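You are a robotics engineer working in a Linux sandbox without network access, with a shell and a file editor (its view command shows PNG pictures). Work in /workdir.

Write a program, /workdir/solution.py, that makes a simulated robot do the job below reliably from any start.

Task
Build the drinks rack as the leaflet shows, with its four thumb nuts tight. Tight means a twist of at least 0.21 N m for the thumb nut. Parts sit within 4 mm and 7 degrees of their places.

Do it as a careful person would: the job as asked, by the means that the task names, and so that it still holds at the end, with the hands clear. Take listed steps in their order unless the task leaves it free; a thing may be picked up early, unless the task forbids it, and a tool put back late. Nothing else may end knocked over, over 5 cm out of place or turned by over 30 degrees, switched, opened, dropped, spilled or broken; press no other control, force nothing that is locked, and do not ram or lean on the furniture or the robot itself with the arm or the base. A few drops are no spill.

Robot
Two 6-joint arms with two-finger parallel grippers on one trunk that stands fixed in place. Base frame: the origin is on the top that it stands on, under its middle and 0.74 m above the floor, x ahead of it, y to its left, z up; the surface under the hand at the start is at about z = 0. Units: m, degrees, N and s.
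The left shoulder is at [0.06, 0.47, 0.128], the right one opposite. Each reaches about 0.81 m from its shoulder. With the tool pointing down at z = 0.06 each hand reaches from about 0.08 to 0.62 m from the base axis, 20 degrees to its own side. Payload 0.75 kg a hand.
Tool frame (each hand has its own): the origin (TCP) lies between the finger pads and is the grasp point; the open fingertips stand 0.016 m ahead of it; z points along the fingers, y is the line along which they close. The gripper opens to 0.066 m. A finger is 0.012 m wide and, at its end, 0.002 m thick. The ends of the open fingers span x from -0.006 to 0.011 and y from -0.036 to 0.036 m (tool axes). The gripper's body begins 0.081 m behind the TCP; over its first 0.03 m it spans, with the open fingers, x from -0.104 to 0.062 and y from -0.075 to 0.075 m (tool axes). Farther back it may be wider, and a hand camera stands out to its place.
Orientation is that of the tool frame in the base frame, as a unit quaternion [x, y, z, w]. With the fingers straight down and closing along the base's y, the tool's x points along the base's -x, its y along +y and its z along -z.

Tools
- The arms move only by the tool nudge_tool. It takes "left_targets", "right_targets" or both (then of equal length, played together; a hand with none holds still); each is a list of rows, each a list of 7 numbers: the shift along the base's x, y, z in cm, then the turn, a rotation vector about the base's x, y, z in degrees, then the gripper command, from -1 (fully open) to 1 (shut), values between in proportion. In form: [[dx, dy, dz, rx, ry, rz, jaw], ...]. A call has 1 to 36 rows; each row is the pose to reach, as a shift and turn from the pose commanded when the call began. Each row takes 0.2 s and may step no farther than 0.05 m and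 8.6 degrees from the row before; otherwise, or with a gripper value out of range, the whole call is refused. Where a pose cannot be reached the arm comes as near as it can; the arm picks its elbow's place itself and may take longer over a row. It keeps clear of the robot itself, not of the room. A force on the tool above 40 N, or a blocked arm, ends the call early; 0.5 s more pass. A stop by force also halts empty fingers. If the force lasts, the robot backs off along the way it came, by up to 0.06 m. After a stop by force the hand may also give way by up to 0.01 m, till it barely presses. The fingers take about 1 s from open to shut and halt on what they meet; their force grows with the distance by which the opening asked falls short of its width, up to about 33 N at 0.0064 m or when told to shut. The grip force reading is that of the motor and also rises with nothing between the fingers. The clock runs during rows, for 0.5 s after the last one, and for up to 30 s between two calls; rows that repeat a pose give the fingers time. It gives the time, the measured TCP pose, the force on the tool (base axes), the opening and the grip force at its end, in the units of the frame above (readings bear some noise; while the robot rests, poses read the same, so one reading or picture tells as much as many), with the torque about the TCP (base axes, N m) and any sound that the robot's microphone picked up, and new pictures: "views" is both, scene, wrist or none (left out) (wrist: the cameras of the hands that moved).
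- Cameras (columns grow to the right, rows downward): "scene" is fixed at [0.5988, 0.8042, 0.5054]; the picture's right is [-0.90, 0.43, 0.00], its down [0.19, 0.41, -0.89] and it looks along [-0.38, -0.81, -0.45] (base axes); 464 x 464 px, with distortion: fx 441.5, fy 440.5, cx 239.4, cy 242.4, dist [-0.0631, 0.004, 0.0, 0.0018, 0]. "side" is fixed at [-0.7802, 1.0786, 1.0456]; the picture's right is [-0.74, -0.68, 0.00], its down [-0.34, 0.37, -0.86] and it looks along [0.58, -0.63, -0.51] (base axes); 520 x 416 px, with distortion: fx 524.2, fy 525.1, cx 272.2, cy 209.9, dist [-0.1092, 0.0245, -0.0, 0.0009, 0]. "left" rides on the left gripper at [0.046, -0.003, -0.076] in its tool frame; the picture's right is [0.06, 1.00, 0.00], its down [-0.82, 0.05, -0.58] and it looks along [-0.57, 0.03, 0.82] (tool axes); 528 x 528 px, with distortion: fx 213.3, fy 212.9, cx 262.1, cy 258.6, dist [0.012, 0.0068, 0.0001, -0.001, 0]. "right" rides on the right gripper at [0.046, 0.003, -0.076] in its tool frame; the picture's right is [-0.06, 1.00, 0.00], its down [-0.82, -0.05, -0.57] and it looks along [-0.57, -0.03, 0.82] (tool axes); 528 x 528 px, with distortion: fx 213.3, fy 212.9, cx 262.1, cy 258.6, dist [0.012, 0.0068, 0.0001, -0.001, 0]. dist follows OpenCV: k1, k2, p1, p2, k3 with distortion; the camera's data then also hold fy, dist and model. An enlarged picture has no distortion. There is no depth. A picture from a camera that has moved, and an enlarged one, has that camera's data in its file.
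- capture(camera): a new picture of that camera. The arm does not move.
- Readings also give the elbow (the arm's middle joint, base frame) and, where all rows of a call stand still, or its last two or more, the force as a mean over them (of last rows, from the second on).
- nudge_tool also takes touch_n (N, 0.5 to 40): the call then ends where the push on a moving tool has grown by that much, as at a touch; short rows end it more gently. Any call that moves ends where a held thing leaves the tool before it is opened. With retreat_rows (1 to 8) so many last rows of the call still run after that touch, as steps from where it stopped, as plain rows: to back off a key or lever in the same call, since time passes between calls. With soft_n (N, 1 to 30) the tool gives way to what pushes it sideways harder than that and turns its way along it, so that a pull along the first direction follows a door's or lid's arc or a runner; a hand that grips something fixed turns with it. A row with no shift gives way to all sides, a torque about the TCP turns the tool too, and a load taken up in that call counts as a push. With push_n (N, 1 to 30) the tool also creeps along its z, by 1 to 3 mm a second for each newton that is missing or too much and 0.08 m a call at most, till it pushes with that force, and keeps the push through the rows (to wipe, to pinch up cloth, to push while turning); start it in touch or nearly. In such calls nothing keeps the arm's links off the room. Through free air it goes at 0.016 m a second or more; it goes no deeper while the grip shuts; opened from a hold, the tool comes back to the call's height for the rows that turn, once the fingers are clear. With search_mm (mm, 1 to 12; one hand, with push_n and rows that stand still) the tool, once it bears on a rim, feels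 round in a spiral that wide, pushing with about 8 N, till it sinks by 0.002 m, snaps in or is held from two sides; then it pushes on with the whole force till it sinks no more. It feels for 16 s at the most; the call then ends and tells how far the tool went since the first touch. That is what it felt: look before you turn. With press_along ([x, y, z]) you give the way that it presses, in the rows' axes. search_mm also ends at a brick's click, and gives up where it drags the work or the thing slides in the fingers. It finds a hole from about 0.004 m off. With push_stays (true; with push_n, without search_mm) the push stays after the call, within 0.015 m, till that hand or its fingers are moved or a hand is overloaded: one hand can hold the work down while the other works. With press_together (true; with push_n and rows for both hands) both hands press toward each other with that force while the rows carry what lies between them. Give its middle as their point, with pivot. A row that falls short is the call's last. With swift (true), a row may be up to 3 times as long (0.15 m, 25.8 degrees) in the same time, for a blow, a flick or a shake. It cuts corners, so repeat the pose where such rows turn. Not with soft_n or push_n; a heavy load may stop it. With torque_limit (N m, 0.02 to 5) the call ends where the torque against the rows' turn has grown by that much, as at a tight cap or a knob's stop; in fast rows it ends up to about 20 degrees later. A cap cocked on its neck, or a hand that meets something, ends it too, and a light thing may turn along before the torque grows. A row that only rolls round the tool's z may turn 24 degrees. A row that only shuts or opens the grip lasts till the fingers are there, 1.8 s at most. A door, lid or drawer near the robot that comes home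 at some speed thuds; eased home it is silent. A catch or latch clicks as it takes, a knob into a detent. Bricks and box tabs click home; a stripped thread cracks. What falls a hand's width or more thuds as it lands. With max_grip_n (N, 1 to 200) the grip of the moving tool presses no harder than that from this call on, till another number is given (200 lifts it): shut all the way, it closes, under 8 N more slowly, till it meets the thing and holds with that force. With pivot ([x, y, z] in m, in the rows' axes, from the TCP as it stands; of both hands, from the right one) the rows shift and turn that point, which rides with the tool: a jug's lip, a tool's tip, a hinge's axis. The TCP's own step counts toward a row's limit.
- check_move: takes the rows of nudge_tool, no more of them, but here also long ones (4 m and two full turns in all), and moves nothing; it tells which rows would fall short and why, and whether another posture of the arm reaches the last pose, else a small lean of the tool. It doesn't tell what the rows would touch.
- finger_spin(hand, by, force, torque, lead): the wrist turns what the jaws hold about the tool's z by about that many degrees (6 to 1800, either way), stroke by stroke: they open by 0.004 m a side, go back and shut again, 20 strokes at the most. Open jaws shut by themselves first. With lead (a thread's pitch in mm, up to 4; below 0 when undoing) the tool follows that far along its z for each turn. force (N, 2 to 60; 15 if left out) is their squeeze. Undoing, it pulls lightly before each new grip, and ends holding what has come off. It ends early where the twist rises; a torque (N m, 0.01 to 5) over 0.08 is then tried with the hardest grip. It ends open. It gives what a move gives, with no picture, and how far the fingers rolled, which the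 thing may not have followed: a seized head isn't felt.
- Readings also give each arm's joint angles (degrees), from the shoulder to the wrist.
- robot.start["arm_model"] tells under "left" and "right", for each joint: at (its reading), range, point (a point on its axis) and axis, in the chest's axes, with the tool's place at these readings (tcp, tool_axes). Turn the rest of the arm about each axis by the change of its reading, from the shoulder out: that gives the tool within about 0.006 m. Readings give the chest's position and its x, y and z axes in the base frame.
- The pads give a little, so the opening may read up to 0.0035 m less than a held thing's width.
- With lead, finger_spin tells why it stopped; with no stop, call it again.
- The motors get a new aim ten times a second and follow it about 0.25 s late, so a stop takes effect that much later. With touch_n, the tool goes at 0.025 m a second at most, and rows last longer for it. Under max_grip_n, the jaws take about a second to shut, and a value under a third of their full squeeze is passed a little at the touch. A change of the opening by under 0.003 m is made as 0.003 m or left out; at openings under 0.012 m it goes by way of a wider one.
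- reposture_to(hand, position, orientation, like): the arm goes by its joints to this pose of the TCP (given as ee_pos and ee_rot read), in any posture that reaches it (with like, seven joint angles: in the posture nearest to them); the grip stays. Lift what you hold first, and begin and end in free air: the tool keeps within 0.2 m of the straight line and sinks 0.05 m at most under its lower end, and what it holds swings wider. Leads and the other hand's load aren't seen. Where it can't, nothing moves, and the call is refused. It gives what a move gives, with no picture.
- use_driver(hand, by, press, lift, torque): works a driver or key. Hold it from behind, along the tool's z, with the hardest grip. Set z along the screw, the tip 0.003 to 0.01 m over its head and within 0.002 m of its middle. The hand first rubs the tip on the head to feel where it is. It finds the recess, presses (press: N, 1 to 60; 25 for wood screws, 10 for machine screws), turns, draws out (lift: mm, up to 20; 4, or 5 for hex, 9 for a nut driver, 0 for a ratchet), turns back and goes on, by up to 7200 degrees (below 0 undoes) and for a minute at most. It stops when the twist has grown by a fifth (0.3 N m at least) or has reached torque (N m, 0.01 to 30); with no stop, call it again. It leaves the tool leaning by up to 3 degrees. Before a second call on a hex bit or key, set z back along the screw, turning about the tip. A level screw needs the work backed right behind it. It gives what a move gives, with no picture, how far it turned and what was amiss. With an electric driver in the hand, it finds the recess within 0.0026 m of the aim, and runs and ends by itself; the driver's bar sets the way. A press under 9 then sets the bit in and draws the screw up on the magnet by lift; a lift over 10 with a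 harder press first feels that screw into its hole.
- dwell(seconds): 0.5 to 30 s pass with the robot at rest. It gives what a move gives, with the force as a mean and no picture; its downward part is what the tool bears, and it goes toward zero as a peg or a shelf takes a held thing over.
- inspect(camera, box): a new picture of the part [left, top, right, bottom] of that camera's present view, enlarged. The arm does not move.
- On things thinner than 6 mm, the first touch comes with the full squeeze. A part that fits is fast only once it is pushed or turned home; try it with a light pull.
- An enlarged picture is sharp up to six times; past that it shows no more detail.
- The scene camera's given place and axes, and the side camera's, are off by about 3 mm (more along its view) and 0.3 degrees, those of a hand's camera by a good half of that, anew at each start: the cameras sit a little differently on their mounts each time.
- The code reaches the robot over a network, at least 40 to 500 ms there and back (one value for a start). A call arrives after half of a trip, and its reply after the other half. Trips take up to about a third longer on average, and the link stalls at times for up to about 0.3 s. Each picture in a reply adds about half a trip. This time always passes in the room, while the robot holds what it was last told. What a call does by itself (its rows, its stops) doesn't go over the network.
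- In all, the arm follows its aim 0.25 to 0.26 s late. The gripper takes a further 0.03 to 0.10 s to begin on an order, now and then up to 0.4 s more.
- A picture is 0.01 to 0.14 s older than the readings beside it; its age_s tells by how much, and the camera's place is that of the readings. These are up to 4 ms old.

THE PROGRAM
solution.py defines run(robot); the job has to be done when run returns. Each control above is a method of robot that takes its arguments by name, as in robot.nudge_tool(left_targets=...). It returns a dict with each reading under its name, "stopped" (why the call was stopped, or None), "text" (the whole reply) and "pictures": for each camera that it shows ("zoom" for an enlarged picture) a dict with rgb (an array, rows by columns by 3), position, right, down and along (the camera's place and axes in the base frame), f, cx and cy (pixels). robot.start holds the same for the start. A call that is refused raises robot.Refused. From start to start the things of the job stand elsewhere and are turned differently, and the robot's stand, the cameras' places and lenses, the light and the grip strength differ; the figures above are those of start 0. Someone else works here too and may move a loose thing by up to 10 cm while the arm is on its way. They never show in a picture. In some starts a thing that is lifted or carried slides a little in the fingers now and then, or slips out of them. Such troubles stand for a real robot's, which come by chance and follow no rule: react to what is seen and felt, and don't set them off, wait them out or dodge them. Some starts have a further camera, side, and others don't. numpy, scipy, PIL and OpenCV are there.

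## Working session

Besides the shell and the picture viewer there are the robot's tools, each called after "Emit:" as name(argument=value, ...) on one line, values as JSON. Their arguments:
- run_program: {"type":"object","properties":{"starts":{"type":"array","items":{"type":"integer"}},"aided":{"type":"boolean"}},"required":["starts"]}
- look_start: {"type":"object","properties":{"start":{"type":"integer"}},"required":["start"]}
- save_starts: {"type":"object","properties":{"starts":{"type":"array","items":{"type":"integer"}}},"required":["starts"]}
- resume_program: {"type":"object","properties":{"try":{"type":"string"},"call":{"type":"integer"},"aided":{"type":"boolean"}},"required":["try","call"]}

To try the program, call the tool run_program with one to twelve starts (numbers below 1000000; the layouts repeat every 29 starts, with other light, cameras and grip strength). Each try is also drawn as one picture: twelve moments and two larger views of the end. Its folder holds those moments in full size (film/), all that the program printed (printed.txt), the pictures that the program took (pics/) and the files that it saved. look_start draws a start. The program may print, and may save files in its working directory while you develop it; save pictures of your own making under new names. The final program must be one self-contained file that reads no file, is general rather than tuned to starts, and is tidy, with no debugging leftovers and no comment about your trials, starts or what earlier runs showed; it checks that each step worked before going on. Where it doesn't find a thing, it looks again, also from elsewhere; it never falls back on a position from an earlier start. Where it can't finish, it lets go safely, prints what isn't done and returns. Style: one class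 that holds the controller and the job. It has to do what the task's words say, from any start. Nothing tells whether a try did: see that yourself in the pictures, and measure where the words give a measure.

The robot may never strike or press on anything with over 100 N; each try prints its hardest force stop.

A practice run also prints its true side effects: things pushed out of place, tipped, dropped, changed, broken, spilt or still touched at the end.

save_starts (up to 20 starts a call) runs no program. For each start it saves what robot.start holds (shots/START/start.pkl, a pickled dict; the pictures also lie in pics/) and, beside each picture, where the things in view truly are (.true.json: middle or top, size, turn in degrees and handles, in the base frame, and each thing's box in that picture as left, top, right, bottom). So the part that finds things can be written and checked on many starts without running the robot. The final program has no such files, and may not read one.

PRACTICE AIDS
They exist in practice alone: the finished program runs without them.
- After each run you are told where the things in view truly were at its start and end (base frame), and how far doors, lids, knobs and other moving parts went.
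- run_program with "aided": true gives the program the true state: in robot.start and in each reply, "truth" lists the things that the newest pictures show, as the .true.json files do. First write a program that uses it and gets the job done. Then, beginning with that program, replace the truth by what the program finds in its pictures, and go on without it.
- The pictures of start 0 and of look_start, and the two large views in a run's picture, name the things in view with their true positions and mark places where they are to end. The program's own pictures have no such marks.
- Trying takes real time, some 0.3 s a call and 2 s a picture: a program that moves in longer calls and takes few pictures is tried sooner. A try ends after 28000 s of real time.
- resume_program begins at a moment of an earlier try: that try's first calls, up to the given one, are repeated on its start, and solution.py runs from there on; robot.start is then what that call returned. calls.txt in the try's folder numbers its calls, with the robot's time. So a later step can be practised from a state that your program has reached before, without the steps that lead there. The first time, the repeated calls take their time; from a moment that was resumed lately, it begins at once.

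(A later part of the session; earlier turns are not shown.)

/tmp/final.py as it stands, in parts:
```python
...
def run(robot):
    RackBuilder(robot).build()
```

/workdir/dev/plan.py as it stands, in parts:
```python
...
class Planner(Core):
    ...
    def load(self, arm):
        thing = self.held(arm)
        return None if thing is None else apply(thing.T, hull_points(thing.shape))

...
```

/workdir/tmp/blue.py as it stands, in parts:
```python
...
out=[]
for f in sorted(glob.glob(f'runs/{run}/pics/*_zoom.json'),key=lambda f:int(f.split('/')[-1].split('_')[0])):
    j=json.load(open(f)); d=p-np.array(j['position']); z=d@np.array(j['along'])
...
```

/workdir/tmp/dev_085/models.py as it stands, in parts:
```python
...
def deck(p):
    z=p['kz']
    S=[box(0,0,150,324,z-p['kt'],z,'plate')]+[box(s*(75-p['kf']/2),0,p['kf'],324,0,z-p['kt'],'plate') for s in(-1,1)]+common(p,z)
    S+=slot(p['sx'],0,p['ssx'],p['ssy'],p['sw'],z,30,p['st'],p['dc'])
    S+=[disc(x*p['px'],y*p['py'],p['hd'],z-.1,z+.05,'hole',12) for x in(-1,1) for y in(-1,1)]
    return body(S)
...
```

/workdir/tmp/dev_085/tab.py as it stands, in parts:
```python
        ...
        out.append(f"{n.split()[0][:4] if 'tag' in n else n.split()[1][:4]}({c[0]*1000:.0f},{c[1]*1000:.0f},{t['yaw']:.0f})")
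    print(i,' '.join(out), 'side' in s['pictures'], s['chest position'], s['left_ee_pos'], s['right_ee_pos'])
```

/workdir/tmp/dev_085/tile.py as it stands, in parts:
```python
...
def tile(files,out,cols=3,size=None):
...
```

Emit:
run_program(starts=[270,271,272,273,295,296])

```text
start 270: the program ran to its end; ended at 2544 s after 1745 calls; force stops 0; side effects: none; picture: runs/086_start270/film.png
truly, at the start (base frame, m): upper deck middle [0.365, 0.28, 0.015], turned 0.0 degrees; rack post middle [0.495, -0.253, 0.091], turned -90.0 degrees; bay divider middle [0.295, -0.262, 0.033], turned -90.0 degrees; rack post middle [0.495, -0.311, 0.091], turned -90.0 degrees; bay divider middle [0.295, -0.314, 0.033], turned -90.0 degrees; rack post middle [0.495, -0.369, 0.091], turned -90.0 degrees; bay divider middle [0.295, -0.366, 0.033], turned -90.0 degrees; rack post middle [0.495, -0.427, 0.091], turned -90.0 degrees; bay divider middle [0.295, -0.418, 0.033], turned -90.0 degrees; red bay tag middle [0.143, -0.034, 0.015], turned -9.0 degrees; orange bay tag middle [0.482, 0.064, 0.015], turned -86.0 degrees; yellow bay tag middle [0.244, 0.066, 0.015], turned -88.0 degrees; green bay tag middle [0.371, 0.5, 0.015], turned -166.0 degrees; blue bay tag middle [0.505, -0.076, 0.015], turned 164.0 degrees; purple bay tag middle [0.113, -0.293, 0.015], turned 117.0 degrees; drinks sign middle [0.405, -0.34, 0.038], turned -90.0 degrees
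truly, at the end (base frame, m): upper deck middle [0.361, -0.015, 0.169], turned -90.0 degrees; rack post middle [0.304, 0.13, 0.101], turned -1.0 degrees; bay divider middle [0.363, 0.029, 0.197], turned 90.0 degrees; rack post middle [0.416, 0.13, 0.101], turned 89.0 degrees; bay divider middle [0.363, -0.058, 0.197], turned -90.0 degrees; rack post middle [0.304, -0.161, 0.101], turned -1.0 degrees; bay divider middle [0.362, -0.058, 0.043], turned -90.0 degrees; rack post middle [0.416, -0.16, 0.101], turned -92.0 degrees; bay divider middle [0.361, 0.028, 0.043], turned -90.0 degrees; red bay tag middle [0.298, 0.072, 0.187], turned -90.0 degrees; orange bay tag middle [0.298, -0.015, 0.187], turned -90.0 degrees; yellow bay tag middle [0.298, -0.101, 0.187], turned -90.0 degrees; green bay tag middle [0.297, 0.072, 0.033], turned 90.0 degrees; blue bay tag middle [0.297, -0.015, 0.033], turned 90.0 degrees; purple bay tag middle [0.297, -0.101, 0.033], turned 90.0 degrees; drinks sign middle [0.426, -0.015, 0.202], turned -90.0 degrees
Trying again: the blue tag does not go in.
A thumb nut is tight: it bears 0.41 N m.
A thumb nut is tight: it bears 0.45 N m.
Trying again: the nut is not where it was.
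A thumb nut is tight: it bears 0.42 N m.
A thumb nut is tight: it bears 0.43 N m.
A thumb nut is tight: it bears 0.45 N m.
A thumb nut is tight: it bears 0.50 N m.
A thumb nut is tight: it bears 0.44 N m.
A thumb nut is tight: it bears 0.44 N m.
The rack is built.

start 271: the program ran to its end; ended at 2864 s after 1694 calls; force stops 0; side effects: none; picture: runs/086_start271/film.png
truly, at the start (base frame, m): upper deck middle [0.407, 0.307, 0.015], turned -3.0 degrees; rack post middle [0.495, -0.253, 0.091], turned -90.0 degrees; bay divider middle [0.295, -0.262, 0.033], turned -90.0 degrees; rack post middle [0.495, -0.311, 0.091], turned -90.0 degrees; bay divider middle [0.295, -0.314, 0.033], turned -90.0 degrees; rack post middle [0.495, -0.369, 0.091], turned -90.0 degrees; bay divider middle [0.295, -0.366, 0.033], turned -90.0 degrees; rack post middle [0.495, -0.427, 0.091], turned -90.0 degrees; bay divider middle [0.295, -0.418, 0.033], turned -90.0 degrees; red bay tag middle [0.042, 0.147, 0.015], turned -38.0 degrees; orange bay tag middle [0.147, -0.269, 0.015], turned 58.0 degrees; yellow bay tag middle [0.477, 0.149, 0.015], turned -104.0 degrees; green bay tag middle [0.16, 0.094, 0.015], turned 83.0 degrees; blue bay tag middle [0.112, -0.062, 0.015], turned -41.0 degrees; purple bay tag middle [0.194, -0.223, 0.015], turned 161.0 degrees; drinks sign middle [0.405, -0.34, 0.038], turned -90.0 degrees
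truly, at the end (base frame, m): upper deck middle [0.361, -0.014, 0.169], turned -90.0 degrees; rack post middle [0.416, 0.13, 0.101], turned -1.0 degrees; bay divider middle [0.362, 0.029, 0.197], turned 90.0 degrees; rack post middle [0.304, -0.16, 0.101], turned -2.0 degrees; bay divider middle [0.362, -0.058, 0.197], turned -90.0 degrees; bay divider middle [0.362, -0.058, 0.043], turned -90.0 degrees; rack post middle [0.416, -0.16, 0.101], turned -92.0 degrees; bay divider middle [0.361, 0.028, 0.043], turned -90.0 degrees; red bay tag middle [0.297, 0.072, 0.187], turned -90.0 degrees; orange bay tag middle [0.297, -0.015, 0.187], turned 90.0 degrees; yellow bay tag middle [0.298, -0.1, 0.187], turned -90.0 degrees; green bay tag middle [0.297, 0.072, 0.033], turned 90.0 degrees; blue bay tag middle [0.297, -0.015, 0.033], turned -90.0 degrees; purple bay tag middle [0.297, -0.1, 0.033], turned -90.0 degrees; drinks sign middle [0.424, -0.015, 0.202], turned -90.0 degrees; thumb nut middle [0.416, 0.13, 0.179], turned 18.0 degrees
A thumb nut is tight: it bears 0.32 N m.
A thumb nut is tight: it bears 0.33 N m.
A thumb nut is tight: it bears 0.35 N m.
A thumb nut is tight: it bears 0.35 N m.
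A thumb nut is tight: it bears 0.31 N m.
A thumb nut is tight: it bears 0.34 N m.
A thumb nut is tight: it bears 0.32 N m.
A thumb nut is tight: it bears 0.33 N m.
The rack is built.

start 272: the program ran to its end; ended at 2118 s after 1346 calls; force stops 0; side effects: none; picture: runs/086_start272/film.png
truly, at the start (base frame, m): upper deck middle [0.314, 0.234, 0.015], turned 1.0 degrees; rack post middle [0.445, -0.303, 0.091], turned -90.0 degrees; bay divider middle [0.245, -0.312, 0.033], turned -90.0 degrees; rack post middle [0.445, -0.361, 0.091], turned -90.0 degrees; bay divider middle [0.245, -0.364, 0.033], turned -90.0 degrees; rack post middle [0.445, -0.419, 0.091], turned -90.0 degrees; bay divider middle [0.245, -0.416, 0.033], turned -90.0 degrees; rack post middle [0.445, -0.477, 0.091], turned -90.0 degrees; bay divider middle [0.245, -0.468, 0.033], turned -90.0 degrees; red bay tag middle [0.184, -0.026, 0.015], turned 22.0 degrees; orange bay tag middle [0.444, 0.123, 0.015], turned 0.0 degrees; yellow bay tag middle [0.19, 0.078, 0.015], turned 81.0 degrees; green bay tag middle [0.182, -0.169, 0.015], turned 104.0 degrees; purple bay tag middle [0.102, -0.269, 0.015], turned -107.0 degrees; drinks sign middle [0.355, -0.39, 0.038], turned -90.0 degrees; thumb nut middle [0.341, 0.434, 0.008], turned 31.0 degrees
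truly, at the end (base frame, m): upper deck middle [0.31, -0.065, 0.169], turned -90.0 degrees; rack post middle [0.254, -0.21, 0.101], turned -2.0 degrees; bay divider middle [0.312, -0.108, 0.197], turned -90.0 degrees; rack post middle [0.366, -0.21, 0.101], turned -92.0 degrees; bay divider middle [0.312, -0.022, 0.197], turned -90.0 degrees; rack post middle [0.254, 0.08, 0.101], turned -2.0 degrees; bay divider middle [0.311, -0.108, 0.043], turned -90.0 degrees; rack post middle [0.366, 0.08, 0.101], turned -2.0 degrees; bay divider middle [0.312, -0.022, 0.043], turned -90.0 degrees; red bay tag middle [0.248, 0.021, 0.187], turned -91.0 degrees; orange bay tag middle [0.247, -0.064, 0.187], turned -90.0 degrees; yellow bay tag middle [0.247, -0.15, 0.187], turned 90.0 degrees; green bay tag middle [0.247, 0.021, 0.033], turned 90.0 degrees; purple bay tag middle [0.247, -0.15, 0.033], turned -90.0 degrees; drinks sign middle [0.374, -0.065, 0.202], turned -90.0 degrees; thumb nut middle [0.366, 0.08, 0.179], turned -65.0 degrees
A thumb nut is tight: it bears 0.41 N m.
A thumb nut is tight: it bears 0.41 N m.
Trying again: the nut is not where it was.
A thumb nut is tight: it bears 0.41 N m.
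A thumb nut is tight: it bears 0.42 N m.
A thumb nut is tight: it bears 0.46 N m.
A thumb nut is tight: it bears 0.42 N m.
A thumb nut is tight: it bears 0.45 N m.
A thumb nut is tight: it bears 0.43 N m.
The rack is built.

start 273: the program ran to its end; ended at 2670 s after 1721 calls; force stops 0; side effects: none; picture: runs/086_start273/film.png
truly, at the start (base frame, m): upper deck middle [0.405, 0.312, 0.015], turned 10.0 degrees; rack post middle [0.495, -0.253, 0.091], turned -90.0 degrees; bay divider middle [0.295, -0.262, 0.033], turned -90.0 degrees; rack post middle [0.495, -0.311, 0.091], turned -90.0 degrees; bay divider middle [0.295, -0.314, 0.033], turned -90.0 degrees; rack post middle [0.495, -0.369, 0.091], turned -90.0 degrees; bay divider middle [0.295, -0.366, 0.033], turned -90.0 degrees; rack post middle [0.495, -0.427, 0.091], turned -90.0 degrees; bay divider middle [0.295, -0.418, 0.033], turned -90.0 degrees; red bay tag middle [0.134, -0.17, 0.015], turned -29.0 degrees; orange bay tag middle [0.083, -0.266, 0.015], turned -31.0 degrees; yellow bay tag middle [0.192, -0.117, 0.015], turned -161.0 degrees; green bay tag middle [0.191, 0.067, 0.015], turned -177.0 degrees; blue bay tag middle [0.157, -0.255, 0.015], turned -98.0 degrees; purple bay tag middle [0.199, 0.108, 0.015], turned 75.0 degrees; drinks sign middle [0.405, -0.34, 0.038], turned -90.0 degrees
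truly, at the end (base frame, m): upper deck middle [0.36, -0.015, 0.169], turned -90.0 degrees; rack post middle [0.304, -0.16, 0.101], turned -2.0 degrees; bay divider middle [0.362, 0.028, 0.197], turned 91.0 degrees; rack post middle [0.416, 0.13, 0.101], turned 89.0 degrees; bay divider middle [0.362, -0.058, 0.197], turned -90.0 degrees; rack post middle [0.305, 0.13, 0.101], turned 0.0 degrees; bay divider middle [0.361, -0.058, 0.043], turned -90.0 degrees; rack post middle [0.416, -0.16, 0.101], turned -92.0 degrees; bay divider middle [0.362, 0.028, 0.043], turned -90.0 degrees; red bay tag middle [0.297, 0.07, 0.187], turned 90.0 degrees; orange bay tag middle [0.297, -0.016, 0.187], turned -90.0 degrees; yellow bay tag middle [0.297, -0.101, 0.187], turned 90.0 degrees; green bay tag middle [0.297, 0.072, 0.033], turned 90.0 degrees; blue bay tag middle [0.297, -0.014, 0.033], turned -90.0 degrees; purple bay tag middle [0.297, -0.1, 0.033], turned 90.0 degrees; drinks sign middle [0.424, -0.016, 0.202], turned -90.0 degrees
A thumb nut is tight: it bears 0.41 N m.
Trying again: the nut does not sit in its place.
Trying again: the nut has tipped in the fingers.
The nut cannot be put back: the nut does not go in.
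A thumb nut is tight: it bears 0.37 N m.
A thumb nut is tight: it bears 0.32 N m.
A thumb nut is tight: it bears 0.39 N m.
A thumb nut is tight: it bears 0.33 N m.
A thumb nut is tight: it bears 0.38 N m.
A thumb nut is tight: it bears 0.36 N m.
A thumb nut is tight: it bears 0.30 N m.
The rack is built.

start 295: the program ran to its end; ended at 2451 s after 1544 calls; force stops 0; side effects: none; picture: runs/086_start295/film.png
truly, at the start (base frame, m): upper deck middle [0.343, 0.265, 0.015], turned -3.0 degrees; rack post middle [0.495, -0.253, 0.091], turned -90.0 degrees; bay divider middle [0.295, -0.262, 0.033], turned -90.0 degrees; rack post middle [0.495, -0.311, 0.091], turned -90.0 degrees; bay divider middle [0.295, -0.314, 0.033], turned -90.0 degrees; rack post middle [0.495, -0.369, 0.091], turned -90.0 degrees; bay divider middle [0.295, -0.366, 0.033], turned -90.0 degrees; rack post middle [0.495, -0.427, 0.091], turned -90.0 degrees; bay divider middle [0.295, -0.418, 0.033], turned -90.0 degrees; red bay tag middle [0.13, -0.367, 0.015], turned 141.0 degrees; orange bay tag middle [0.129, -0.119, 0.015], turned -174.0 degrees; yellow bay tag middle [0.182, -0.012, 0.015], turned -79.0 degrees; green bay tag middle [0.495, 0.018, 0.015], turned 72.0 degrees; blue bay tag middle [0.203, -0.066, 0.015], turned -97.0 degrees; purple bay tag middle [0.471, -0.049, 0.015], turned -130.0 degrees; drinks sign middle [0.405, -0.34, 0.038], turned -90.0 degrees
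truly, at the end (base frame, m): upper deck middle [0.361, -0.014, 0.169], turned -90.0 degrees; rack post middle [0.416, 0.13, 0.101], turned -1.0 degrees; bay divider middle [0.363, 0.029, 0.197], turned 90.0 degrees; rack post middle [0.304, -0.16, 0.101], turned -2.0 degrees; bay divider middle [0.363, -0.057, 0.197], turned -90.0 degrees; rack post middle [0.304, 0.131, 0.101], turned 0.0 degrees; bay divider middle [0.362, -0.057, 0.043], turned -90.0 degrees; rack post middle [0.416, -0.16, 0.101], turned -91.0 degrees; bay divider middle [0.361, 0.028, 0.043], turned -90.0 degrees; red bay tag middle [0.298, 0.071, 0.187], turned 90.0 degrees; orange bay tag middle [0.299, -0.014, 0.187], turned -90.0 degrees; yellow bay tag middle [0.298, -0.1, 0.187], turned -90.0 degrees; green bay tag middle [0.297, 0.071, 0.033], turned 90.0 degrees; blue bay tag middle [0.297, -0.015, 0.033], turned -90.0 degrees; purple bay tag middle [0.297, -0.101, 0.033], turned -90.0 degrees; drinks sign middle [0.425, -0.015, 0.202], turned -90.0 degrees
A thumb nut is tight: it bears 0.42 N m.
Trying again: the nut is not where it was.
A thumb nut is tight: it bears 0.42 N m.
A thumb nut is tight: it bears 0.44 N m.
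A thumb nut is tight: it bears 0.41 N m.
A thumb nut is tight: it bears 0.48 N m.
A thumb nut is tight: it bears 0.45 N m.
A thumb nut is tight: it bears 0.41 N m.
A thumb nut is tight: it bears 0.40 N m.
The rack is built.

start 296: the program ran to its end; ended at 2415 s after 1414 calls; force stops 0; side effects: none; picture: runs/086_start296/film.png
truly, at the start (base frame, m): upper deck middle [0.394, 0.258, 0.015], turned 5.0 degrees; rack post middle [0.445, -0.303, 0.091], turned -90.0 degrees; bay divider middle [0.245, -0.312, 0.033], turned -90.0 degrees; rack post middle [0.445, -0.361, 0.091], turned -90.0 degrees; bay divider middle [0.245, -0.364, 0.033], turned -90.0 degrees; rack post middle [0.445, -0.419, 0.091], turned -90.0 degrees; bay divider middle [0.245, -0.416, 0.033], turned -90.0 degrees; rack post middle [0.445, -0.477, 0.091], turned -90.0 degrees; bay divider middle [0.245, -0.468, 0.033], turned -90.0 degrees; red bay tag middle [0.174, 0.041, 0.015], turned -33.0 degrees; orange bay tag middle [0.023, -0.262, 0.015], turned -31.0 degrees; yellow bay tag middle [0.055, 0.353, 0.015], turned -31.0 degrees; green bay tag middle [0.124, -0.106, 0.015], turned 133.0 degrees; blue bay tag middle [0.182, -0.232, 0.015], turned -138.0 degrees; purple bay tag middle [0.201, -0.08, 0.015], turned 58.0 degrees; drinks sign middle [0.355, -0.39, 0.038], turned -90.0 degrees
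truly, at the end (base frame, m): upper deck middle [0.31, -0.066, 0.169], turned -90.0 degrees; rack post middle [0.366, 0.08, 0.101], turned -1.0 degrees; bay divider middle [0.312, -0.108, 0.197], turned -90.0 degrees; rack post middle [0.254, -0.21, 0.101], turned -2.0 degrees; bay divider middle [0.312, -0.023, 0.197], turned -90.0 degrees; rack post middle [0.366, -0.21, 0.101], turned -92.0 degrees; bay divider middle [0.312, -0.108, 0.043], turned -90.0 degrees; rack post middle [0.255, 0.08, 0.101], turned 0.0 degrees; bay divider middle [0.312, -0.022, 0.043], turned -90.0 degrees; red bay tag middle [0.247, 0.02, 0.187], turned 90.0 degrees; orange bay tag middle [0.248, -0.065, 0.187], turned -90.0 degrees; yellow bay tag middle [0.248, -0.152, 0.187], turned -90.0 degrees; green bay tag middle [0.247, 0.022, 0.033], turned 90.0 degrees; blue bay tag middle [0.247, -0.065, 0.033], turned -90.0 degrees; purple bay tag middle [0.247, -0.151, 0.033], turned 90.0 degrees; drinks sign middle [0.374, -0.066, 0.202], turned -90.0 degrees
A thumb nut is tight: it bears 0.44 N m.
A thumb nut is tight: it bears 0.41 N m.
A thumb nut is tight: it bears 0.44 N m.
A thumb nut is tight: it bears 0.40 N m.
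A thumb nut is tight: it bears 0.43 N m.
A thumb nut is tight: it bears 0.42 N m.
A thumb nut is tight: it bears 0.44 N m.
A thumb nut is tight: it bears 0.41 N m.
The rack is built.
```

View /workdir/runs/086_start273/film.png

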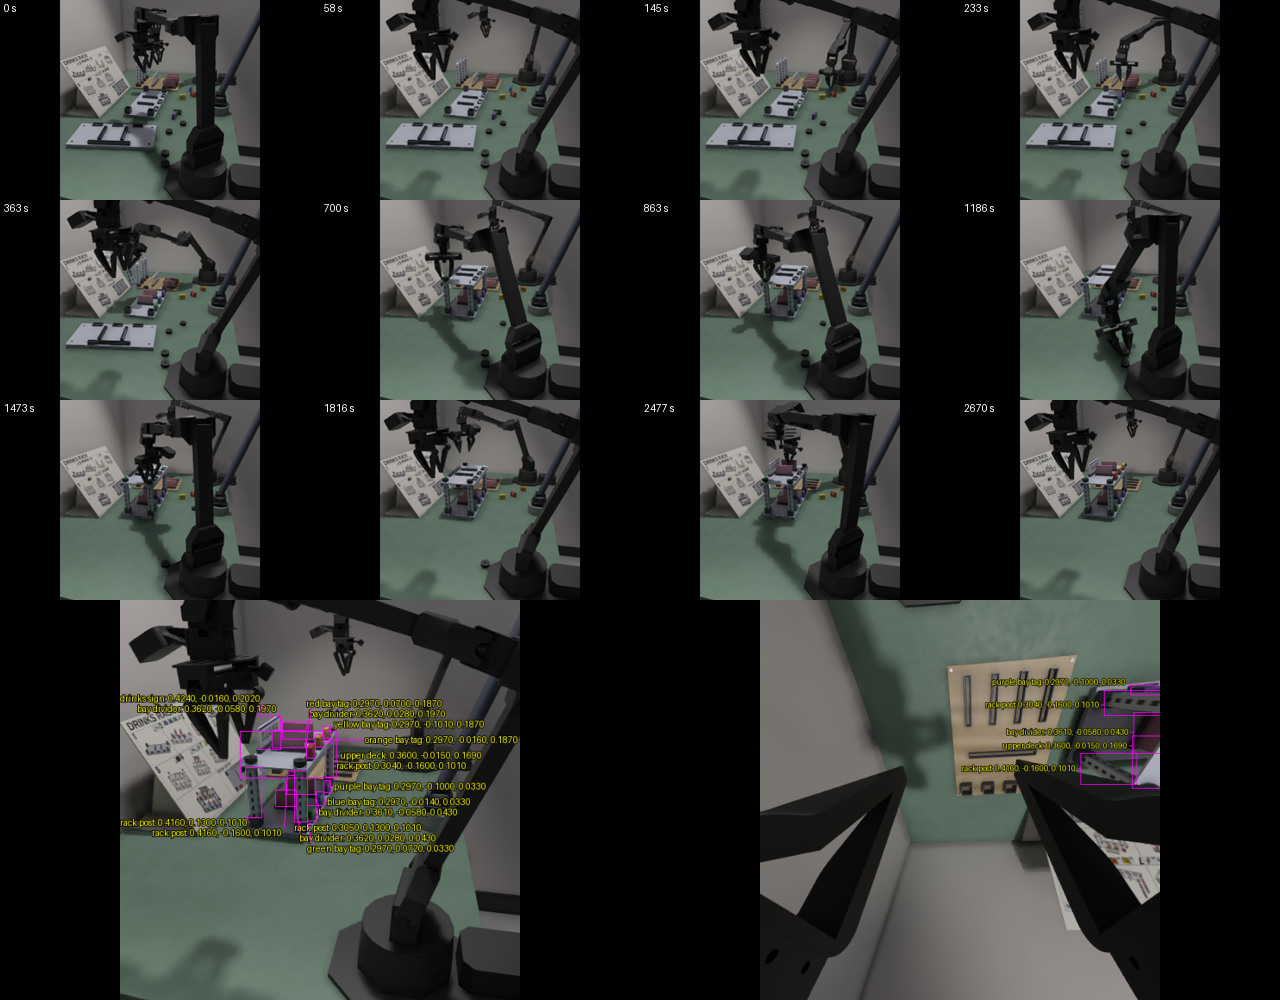

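```bash
cd /workdir; ls runs/086_start273 runs/086_start273/film; ls runs/086_start273/pics | wc -l; ls runs/086_start273/pics | tail -6; df -h /workdir | tail -1; cat dev/tile.py
```

```text
runs/086_start273:
calls.txt
film
film.png
pics
printed.txt
solution.py

runs/086_start273/film:
00_0s.png
01_58s.png
02_145s.png
03_233s.png
04_363s.png
05_700s.png
06_863s.png
07_1186s.png
08_1473s.png
09_1816s.png
10_2477s.png
11_2670s.png
732
971_zoom.json
971_zoom.png
991_zoom.json
991_zoom.png
993_zoom.json
993_zoom.png
/dev/vda        252G  5.6G   76G   7% /
import sys,numpy as np,cv2
from PIL import Image
def tile(files,out,cols=3,size=None):
    ims=[]
    for f in files:
        im=np.array(Image.open(f).convert('RGB')) if isinstance(f,str) else np.ascontiguousarray(f)
        if size: im=cv2.resize(im,(size,size*im.shape[0]//im.shape[1]),interpolation=cv2.INTER_AREA)
        if isinstance(f,str): cv2.putText(im,f.split('/')[-1][:-4],(4,im.shape[0]-8),0,0.5,(255,255,0),1)
        ims.append(im)
    H=max(i.shape[0] for i in ims);W=max(i.shape[1] for i in ims)
    rows=-(-len(ims)//cols); o=np.zeros((rows*H,cols*W,3),np.uint8)
    for k,i in enumerate(ims): o[k//cols*H:k//cols*H+i.shape[0],k%cols*W:k%cols*W+i.shape[1]]=i
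    Image.fromarray(o).save(out)
if __name__=='__main__':
    tile(sys.argv[3:],'/workdir/tmp/t.png',int(sys.argv[1]),int(sys.argv[2]) or None)
```

```bash
cd /workdir; cat > tmp/closeups.py <<'E'
"""closeups.py RUN:bx:by[:x,y,z ...] : last close picture of each nut place (and extra points), with the true seat drawn."""
import sys,json,glob,numpy as np,cv2
from PIL import Image
sys.path.insert(0,'dev'); from tile import tile
ims=[]
for arg in sys.argv[1:]:
    run,bx,by,*more=arg.split(':'); bx,by=float(bx),float(by)
    files=sorted(glob.glob(f'runs/{run}/pics/*_zoom.json'),key=lambda f:int(f.split('/')[-1].split('_')[0]))
    cams=[json.load(open(f)) for f in files]
    pts=[(np.array([bx+a*.056,by+b*.145,.179]),.13,.03) for a in(-1,1) for b in(1,-1)]
    pts+=[(np.array([float(v) for v in m.split(',')]),.3,.05) for m in more] or [(np.array([bx,by,.19]),.45,.13)]
    for p,far,r in pts:
        out=np.zeros((230,230,3),np.uint8)
        for f,c in list(zip(files,cams))[::-1]:
            d=np.array([c['right'],c['down'],c['along']])@(p-c['position'])
            if not .03<d[2]<far: continue
            u=d[:2]/d[2]*c['f']+[c['cx'],c['cy']]; im=Image.open(f[:-4]+'png').convert('RGB')
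            if (u>.2*im.size[0]).all() and (u<.8*im.size[0]).all():
                h=r*c['f']/d[2]; out=np.array(im.crop((u[0]-h,u[1]-h,u[0]+h,u[1]+h)).resize((230,230)))
                out=(255*(out/255.)**.6).astype(np.uint8)
                cv2.putText(out,run[-3:]+' #'+f.split('/')[-1].split('_')[0],(3,222),0,.45,(255,255,0),1); break
        ims.append(out)
tile(ims,'tmp/t.png',5)
E
python3 tmp/closeups.py 086_start270:.36:-.015 086_start271:.36:-.015:.304,.13,.1 086_start272:.31:-.065:.247,-.065,.033 086_start273:.36:-.015 086_start295:.36:-.015 086_start296:.31:-.065
```

```text
(no output)
```

View /workdir/tmp/t.png

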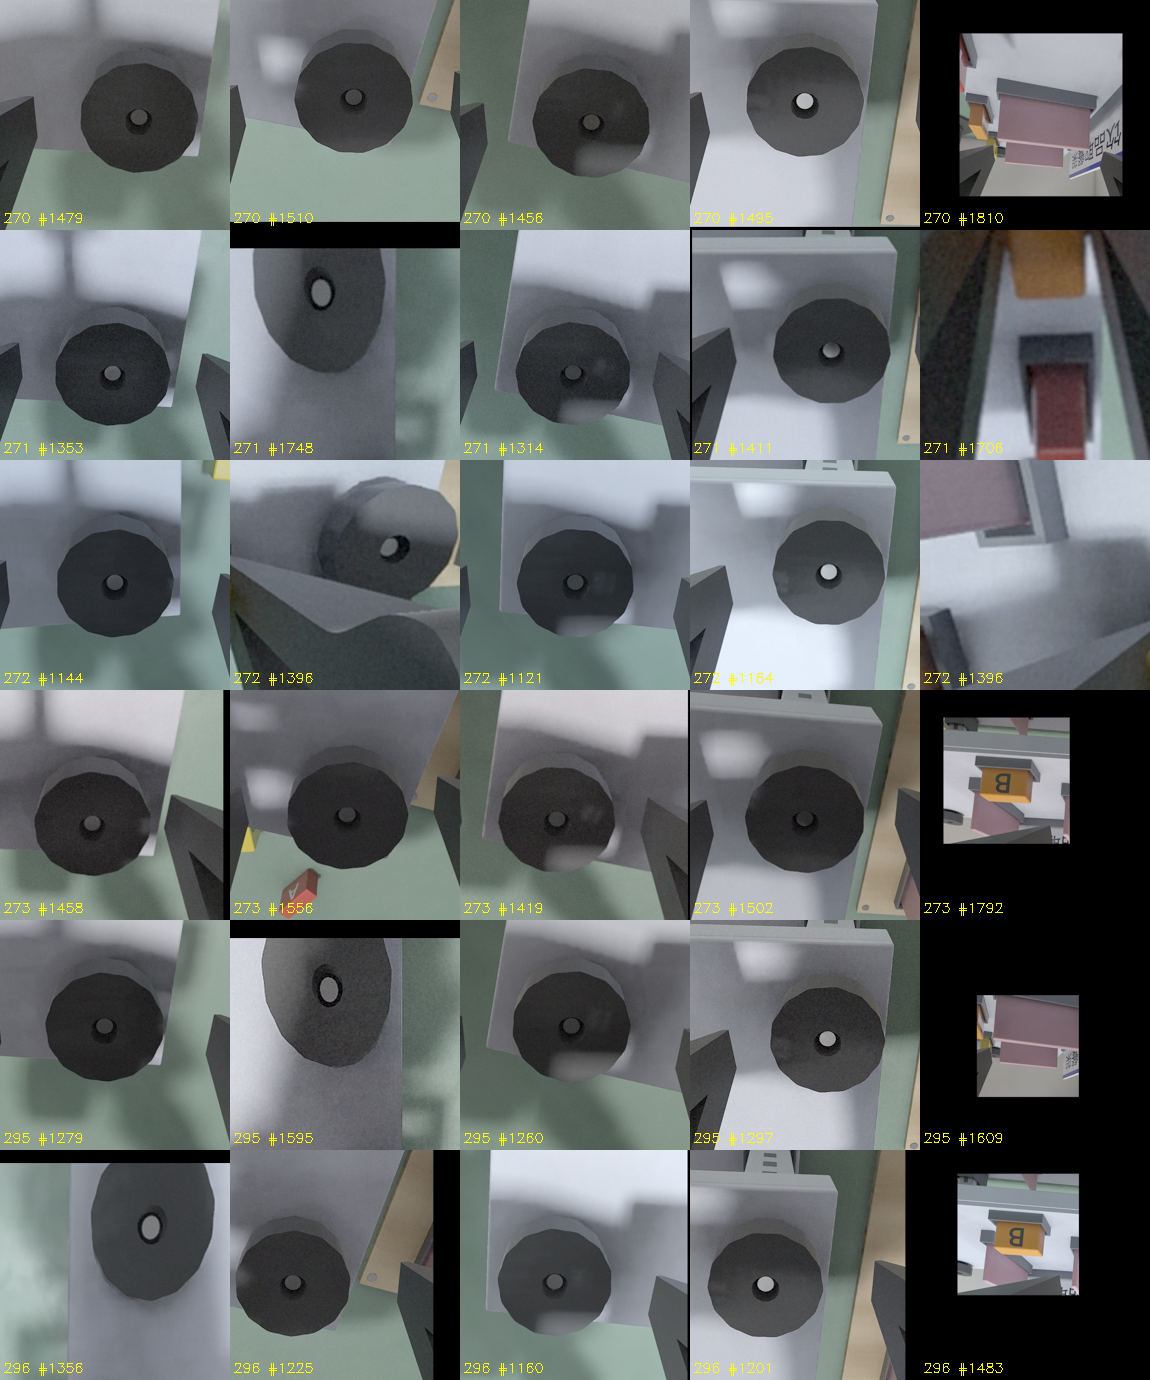

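```bash
cd /workdir; cat > tmp/hidden.py <<'E'
"""hidden.py RUN x,y,z : the last pictures whose line of sight to a lower place is not through the deck."""
import sys,json,glob,numpy as np,cv2
from PIL import Image
sys.path.insert(0,'dev'); from tile import tile
run=sys.argv[1]; p=np.array([float(v) for v in sys.argv[2].split(',')]); ims=[]
for f in sorted(glob.glob(f'runs/{run}/pics/*_zoom.json'),key=lambda f:int(f.split('/')[-1].split('_')[0])):
    c=json.load(open(f)); d=np.array([c['right'],c['down'],c['along']])@(p-c['position'])
    if not .05<d[2]<.5: continue
    u=d[:2]/d[2]*c['f']+[c['cx'],c['cy']]; im=Image.open(f[:-4]+'png').convert('RGB')
    way=np.array(c['position'])-p; x=(p+way*(.16-p[2])/way[2])[0]
    if (u>.08*im.size[0]).all() and (u<.92*im.size[0]).all() and x<p[0]-.015:
        h=.05*c['f']/d[2]; out=np.array(im.crop((u[0]-h,u[1]-h,u[0]+h,u[1]+h)).resize((230,230)))
        out=(255*(out/255.)**.6).astype(np.uint8); cv2.putText(out,'#'+f.split('/')[-1].split('_')[0],(3,222),0,.45,(255,255,0),1); ims.append(out)
print(len(ims)); tile(ims[-5:],'tmp/t.png',5)
E
python3 tmp/hidden.py 086_start272 .247,-.065,.036
```

```text
11
```

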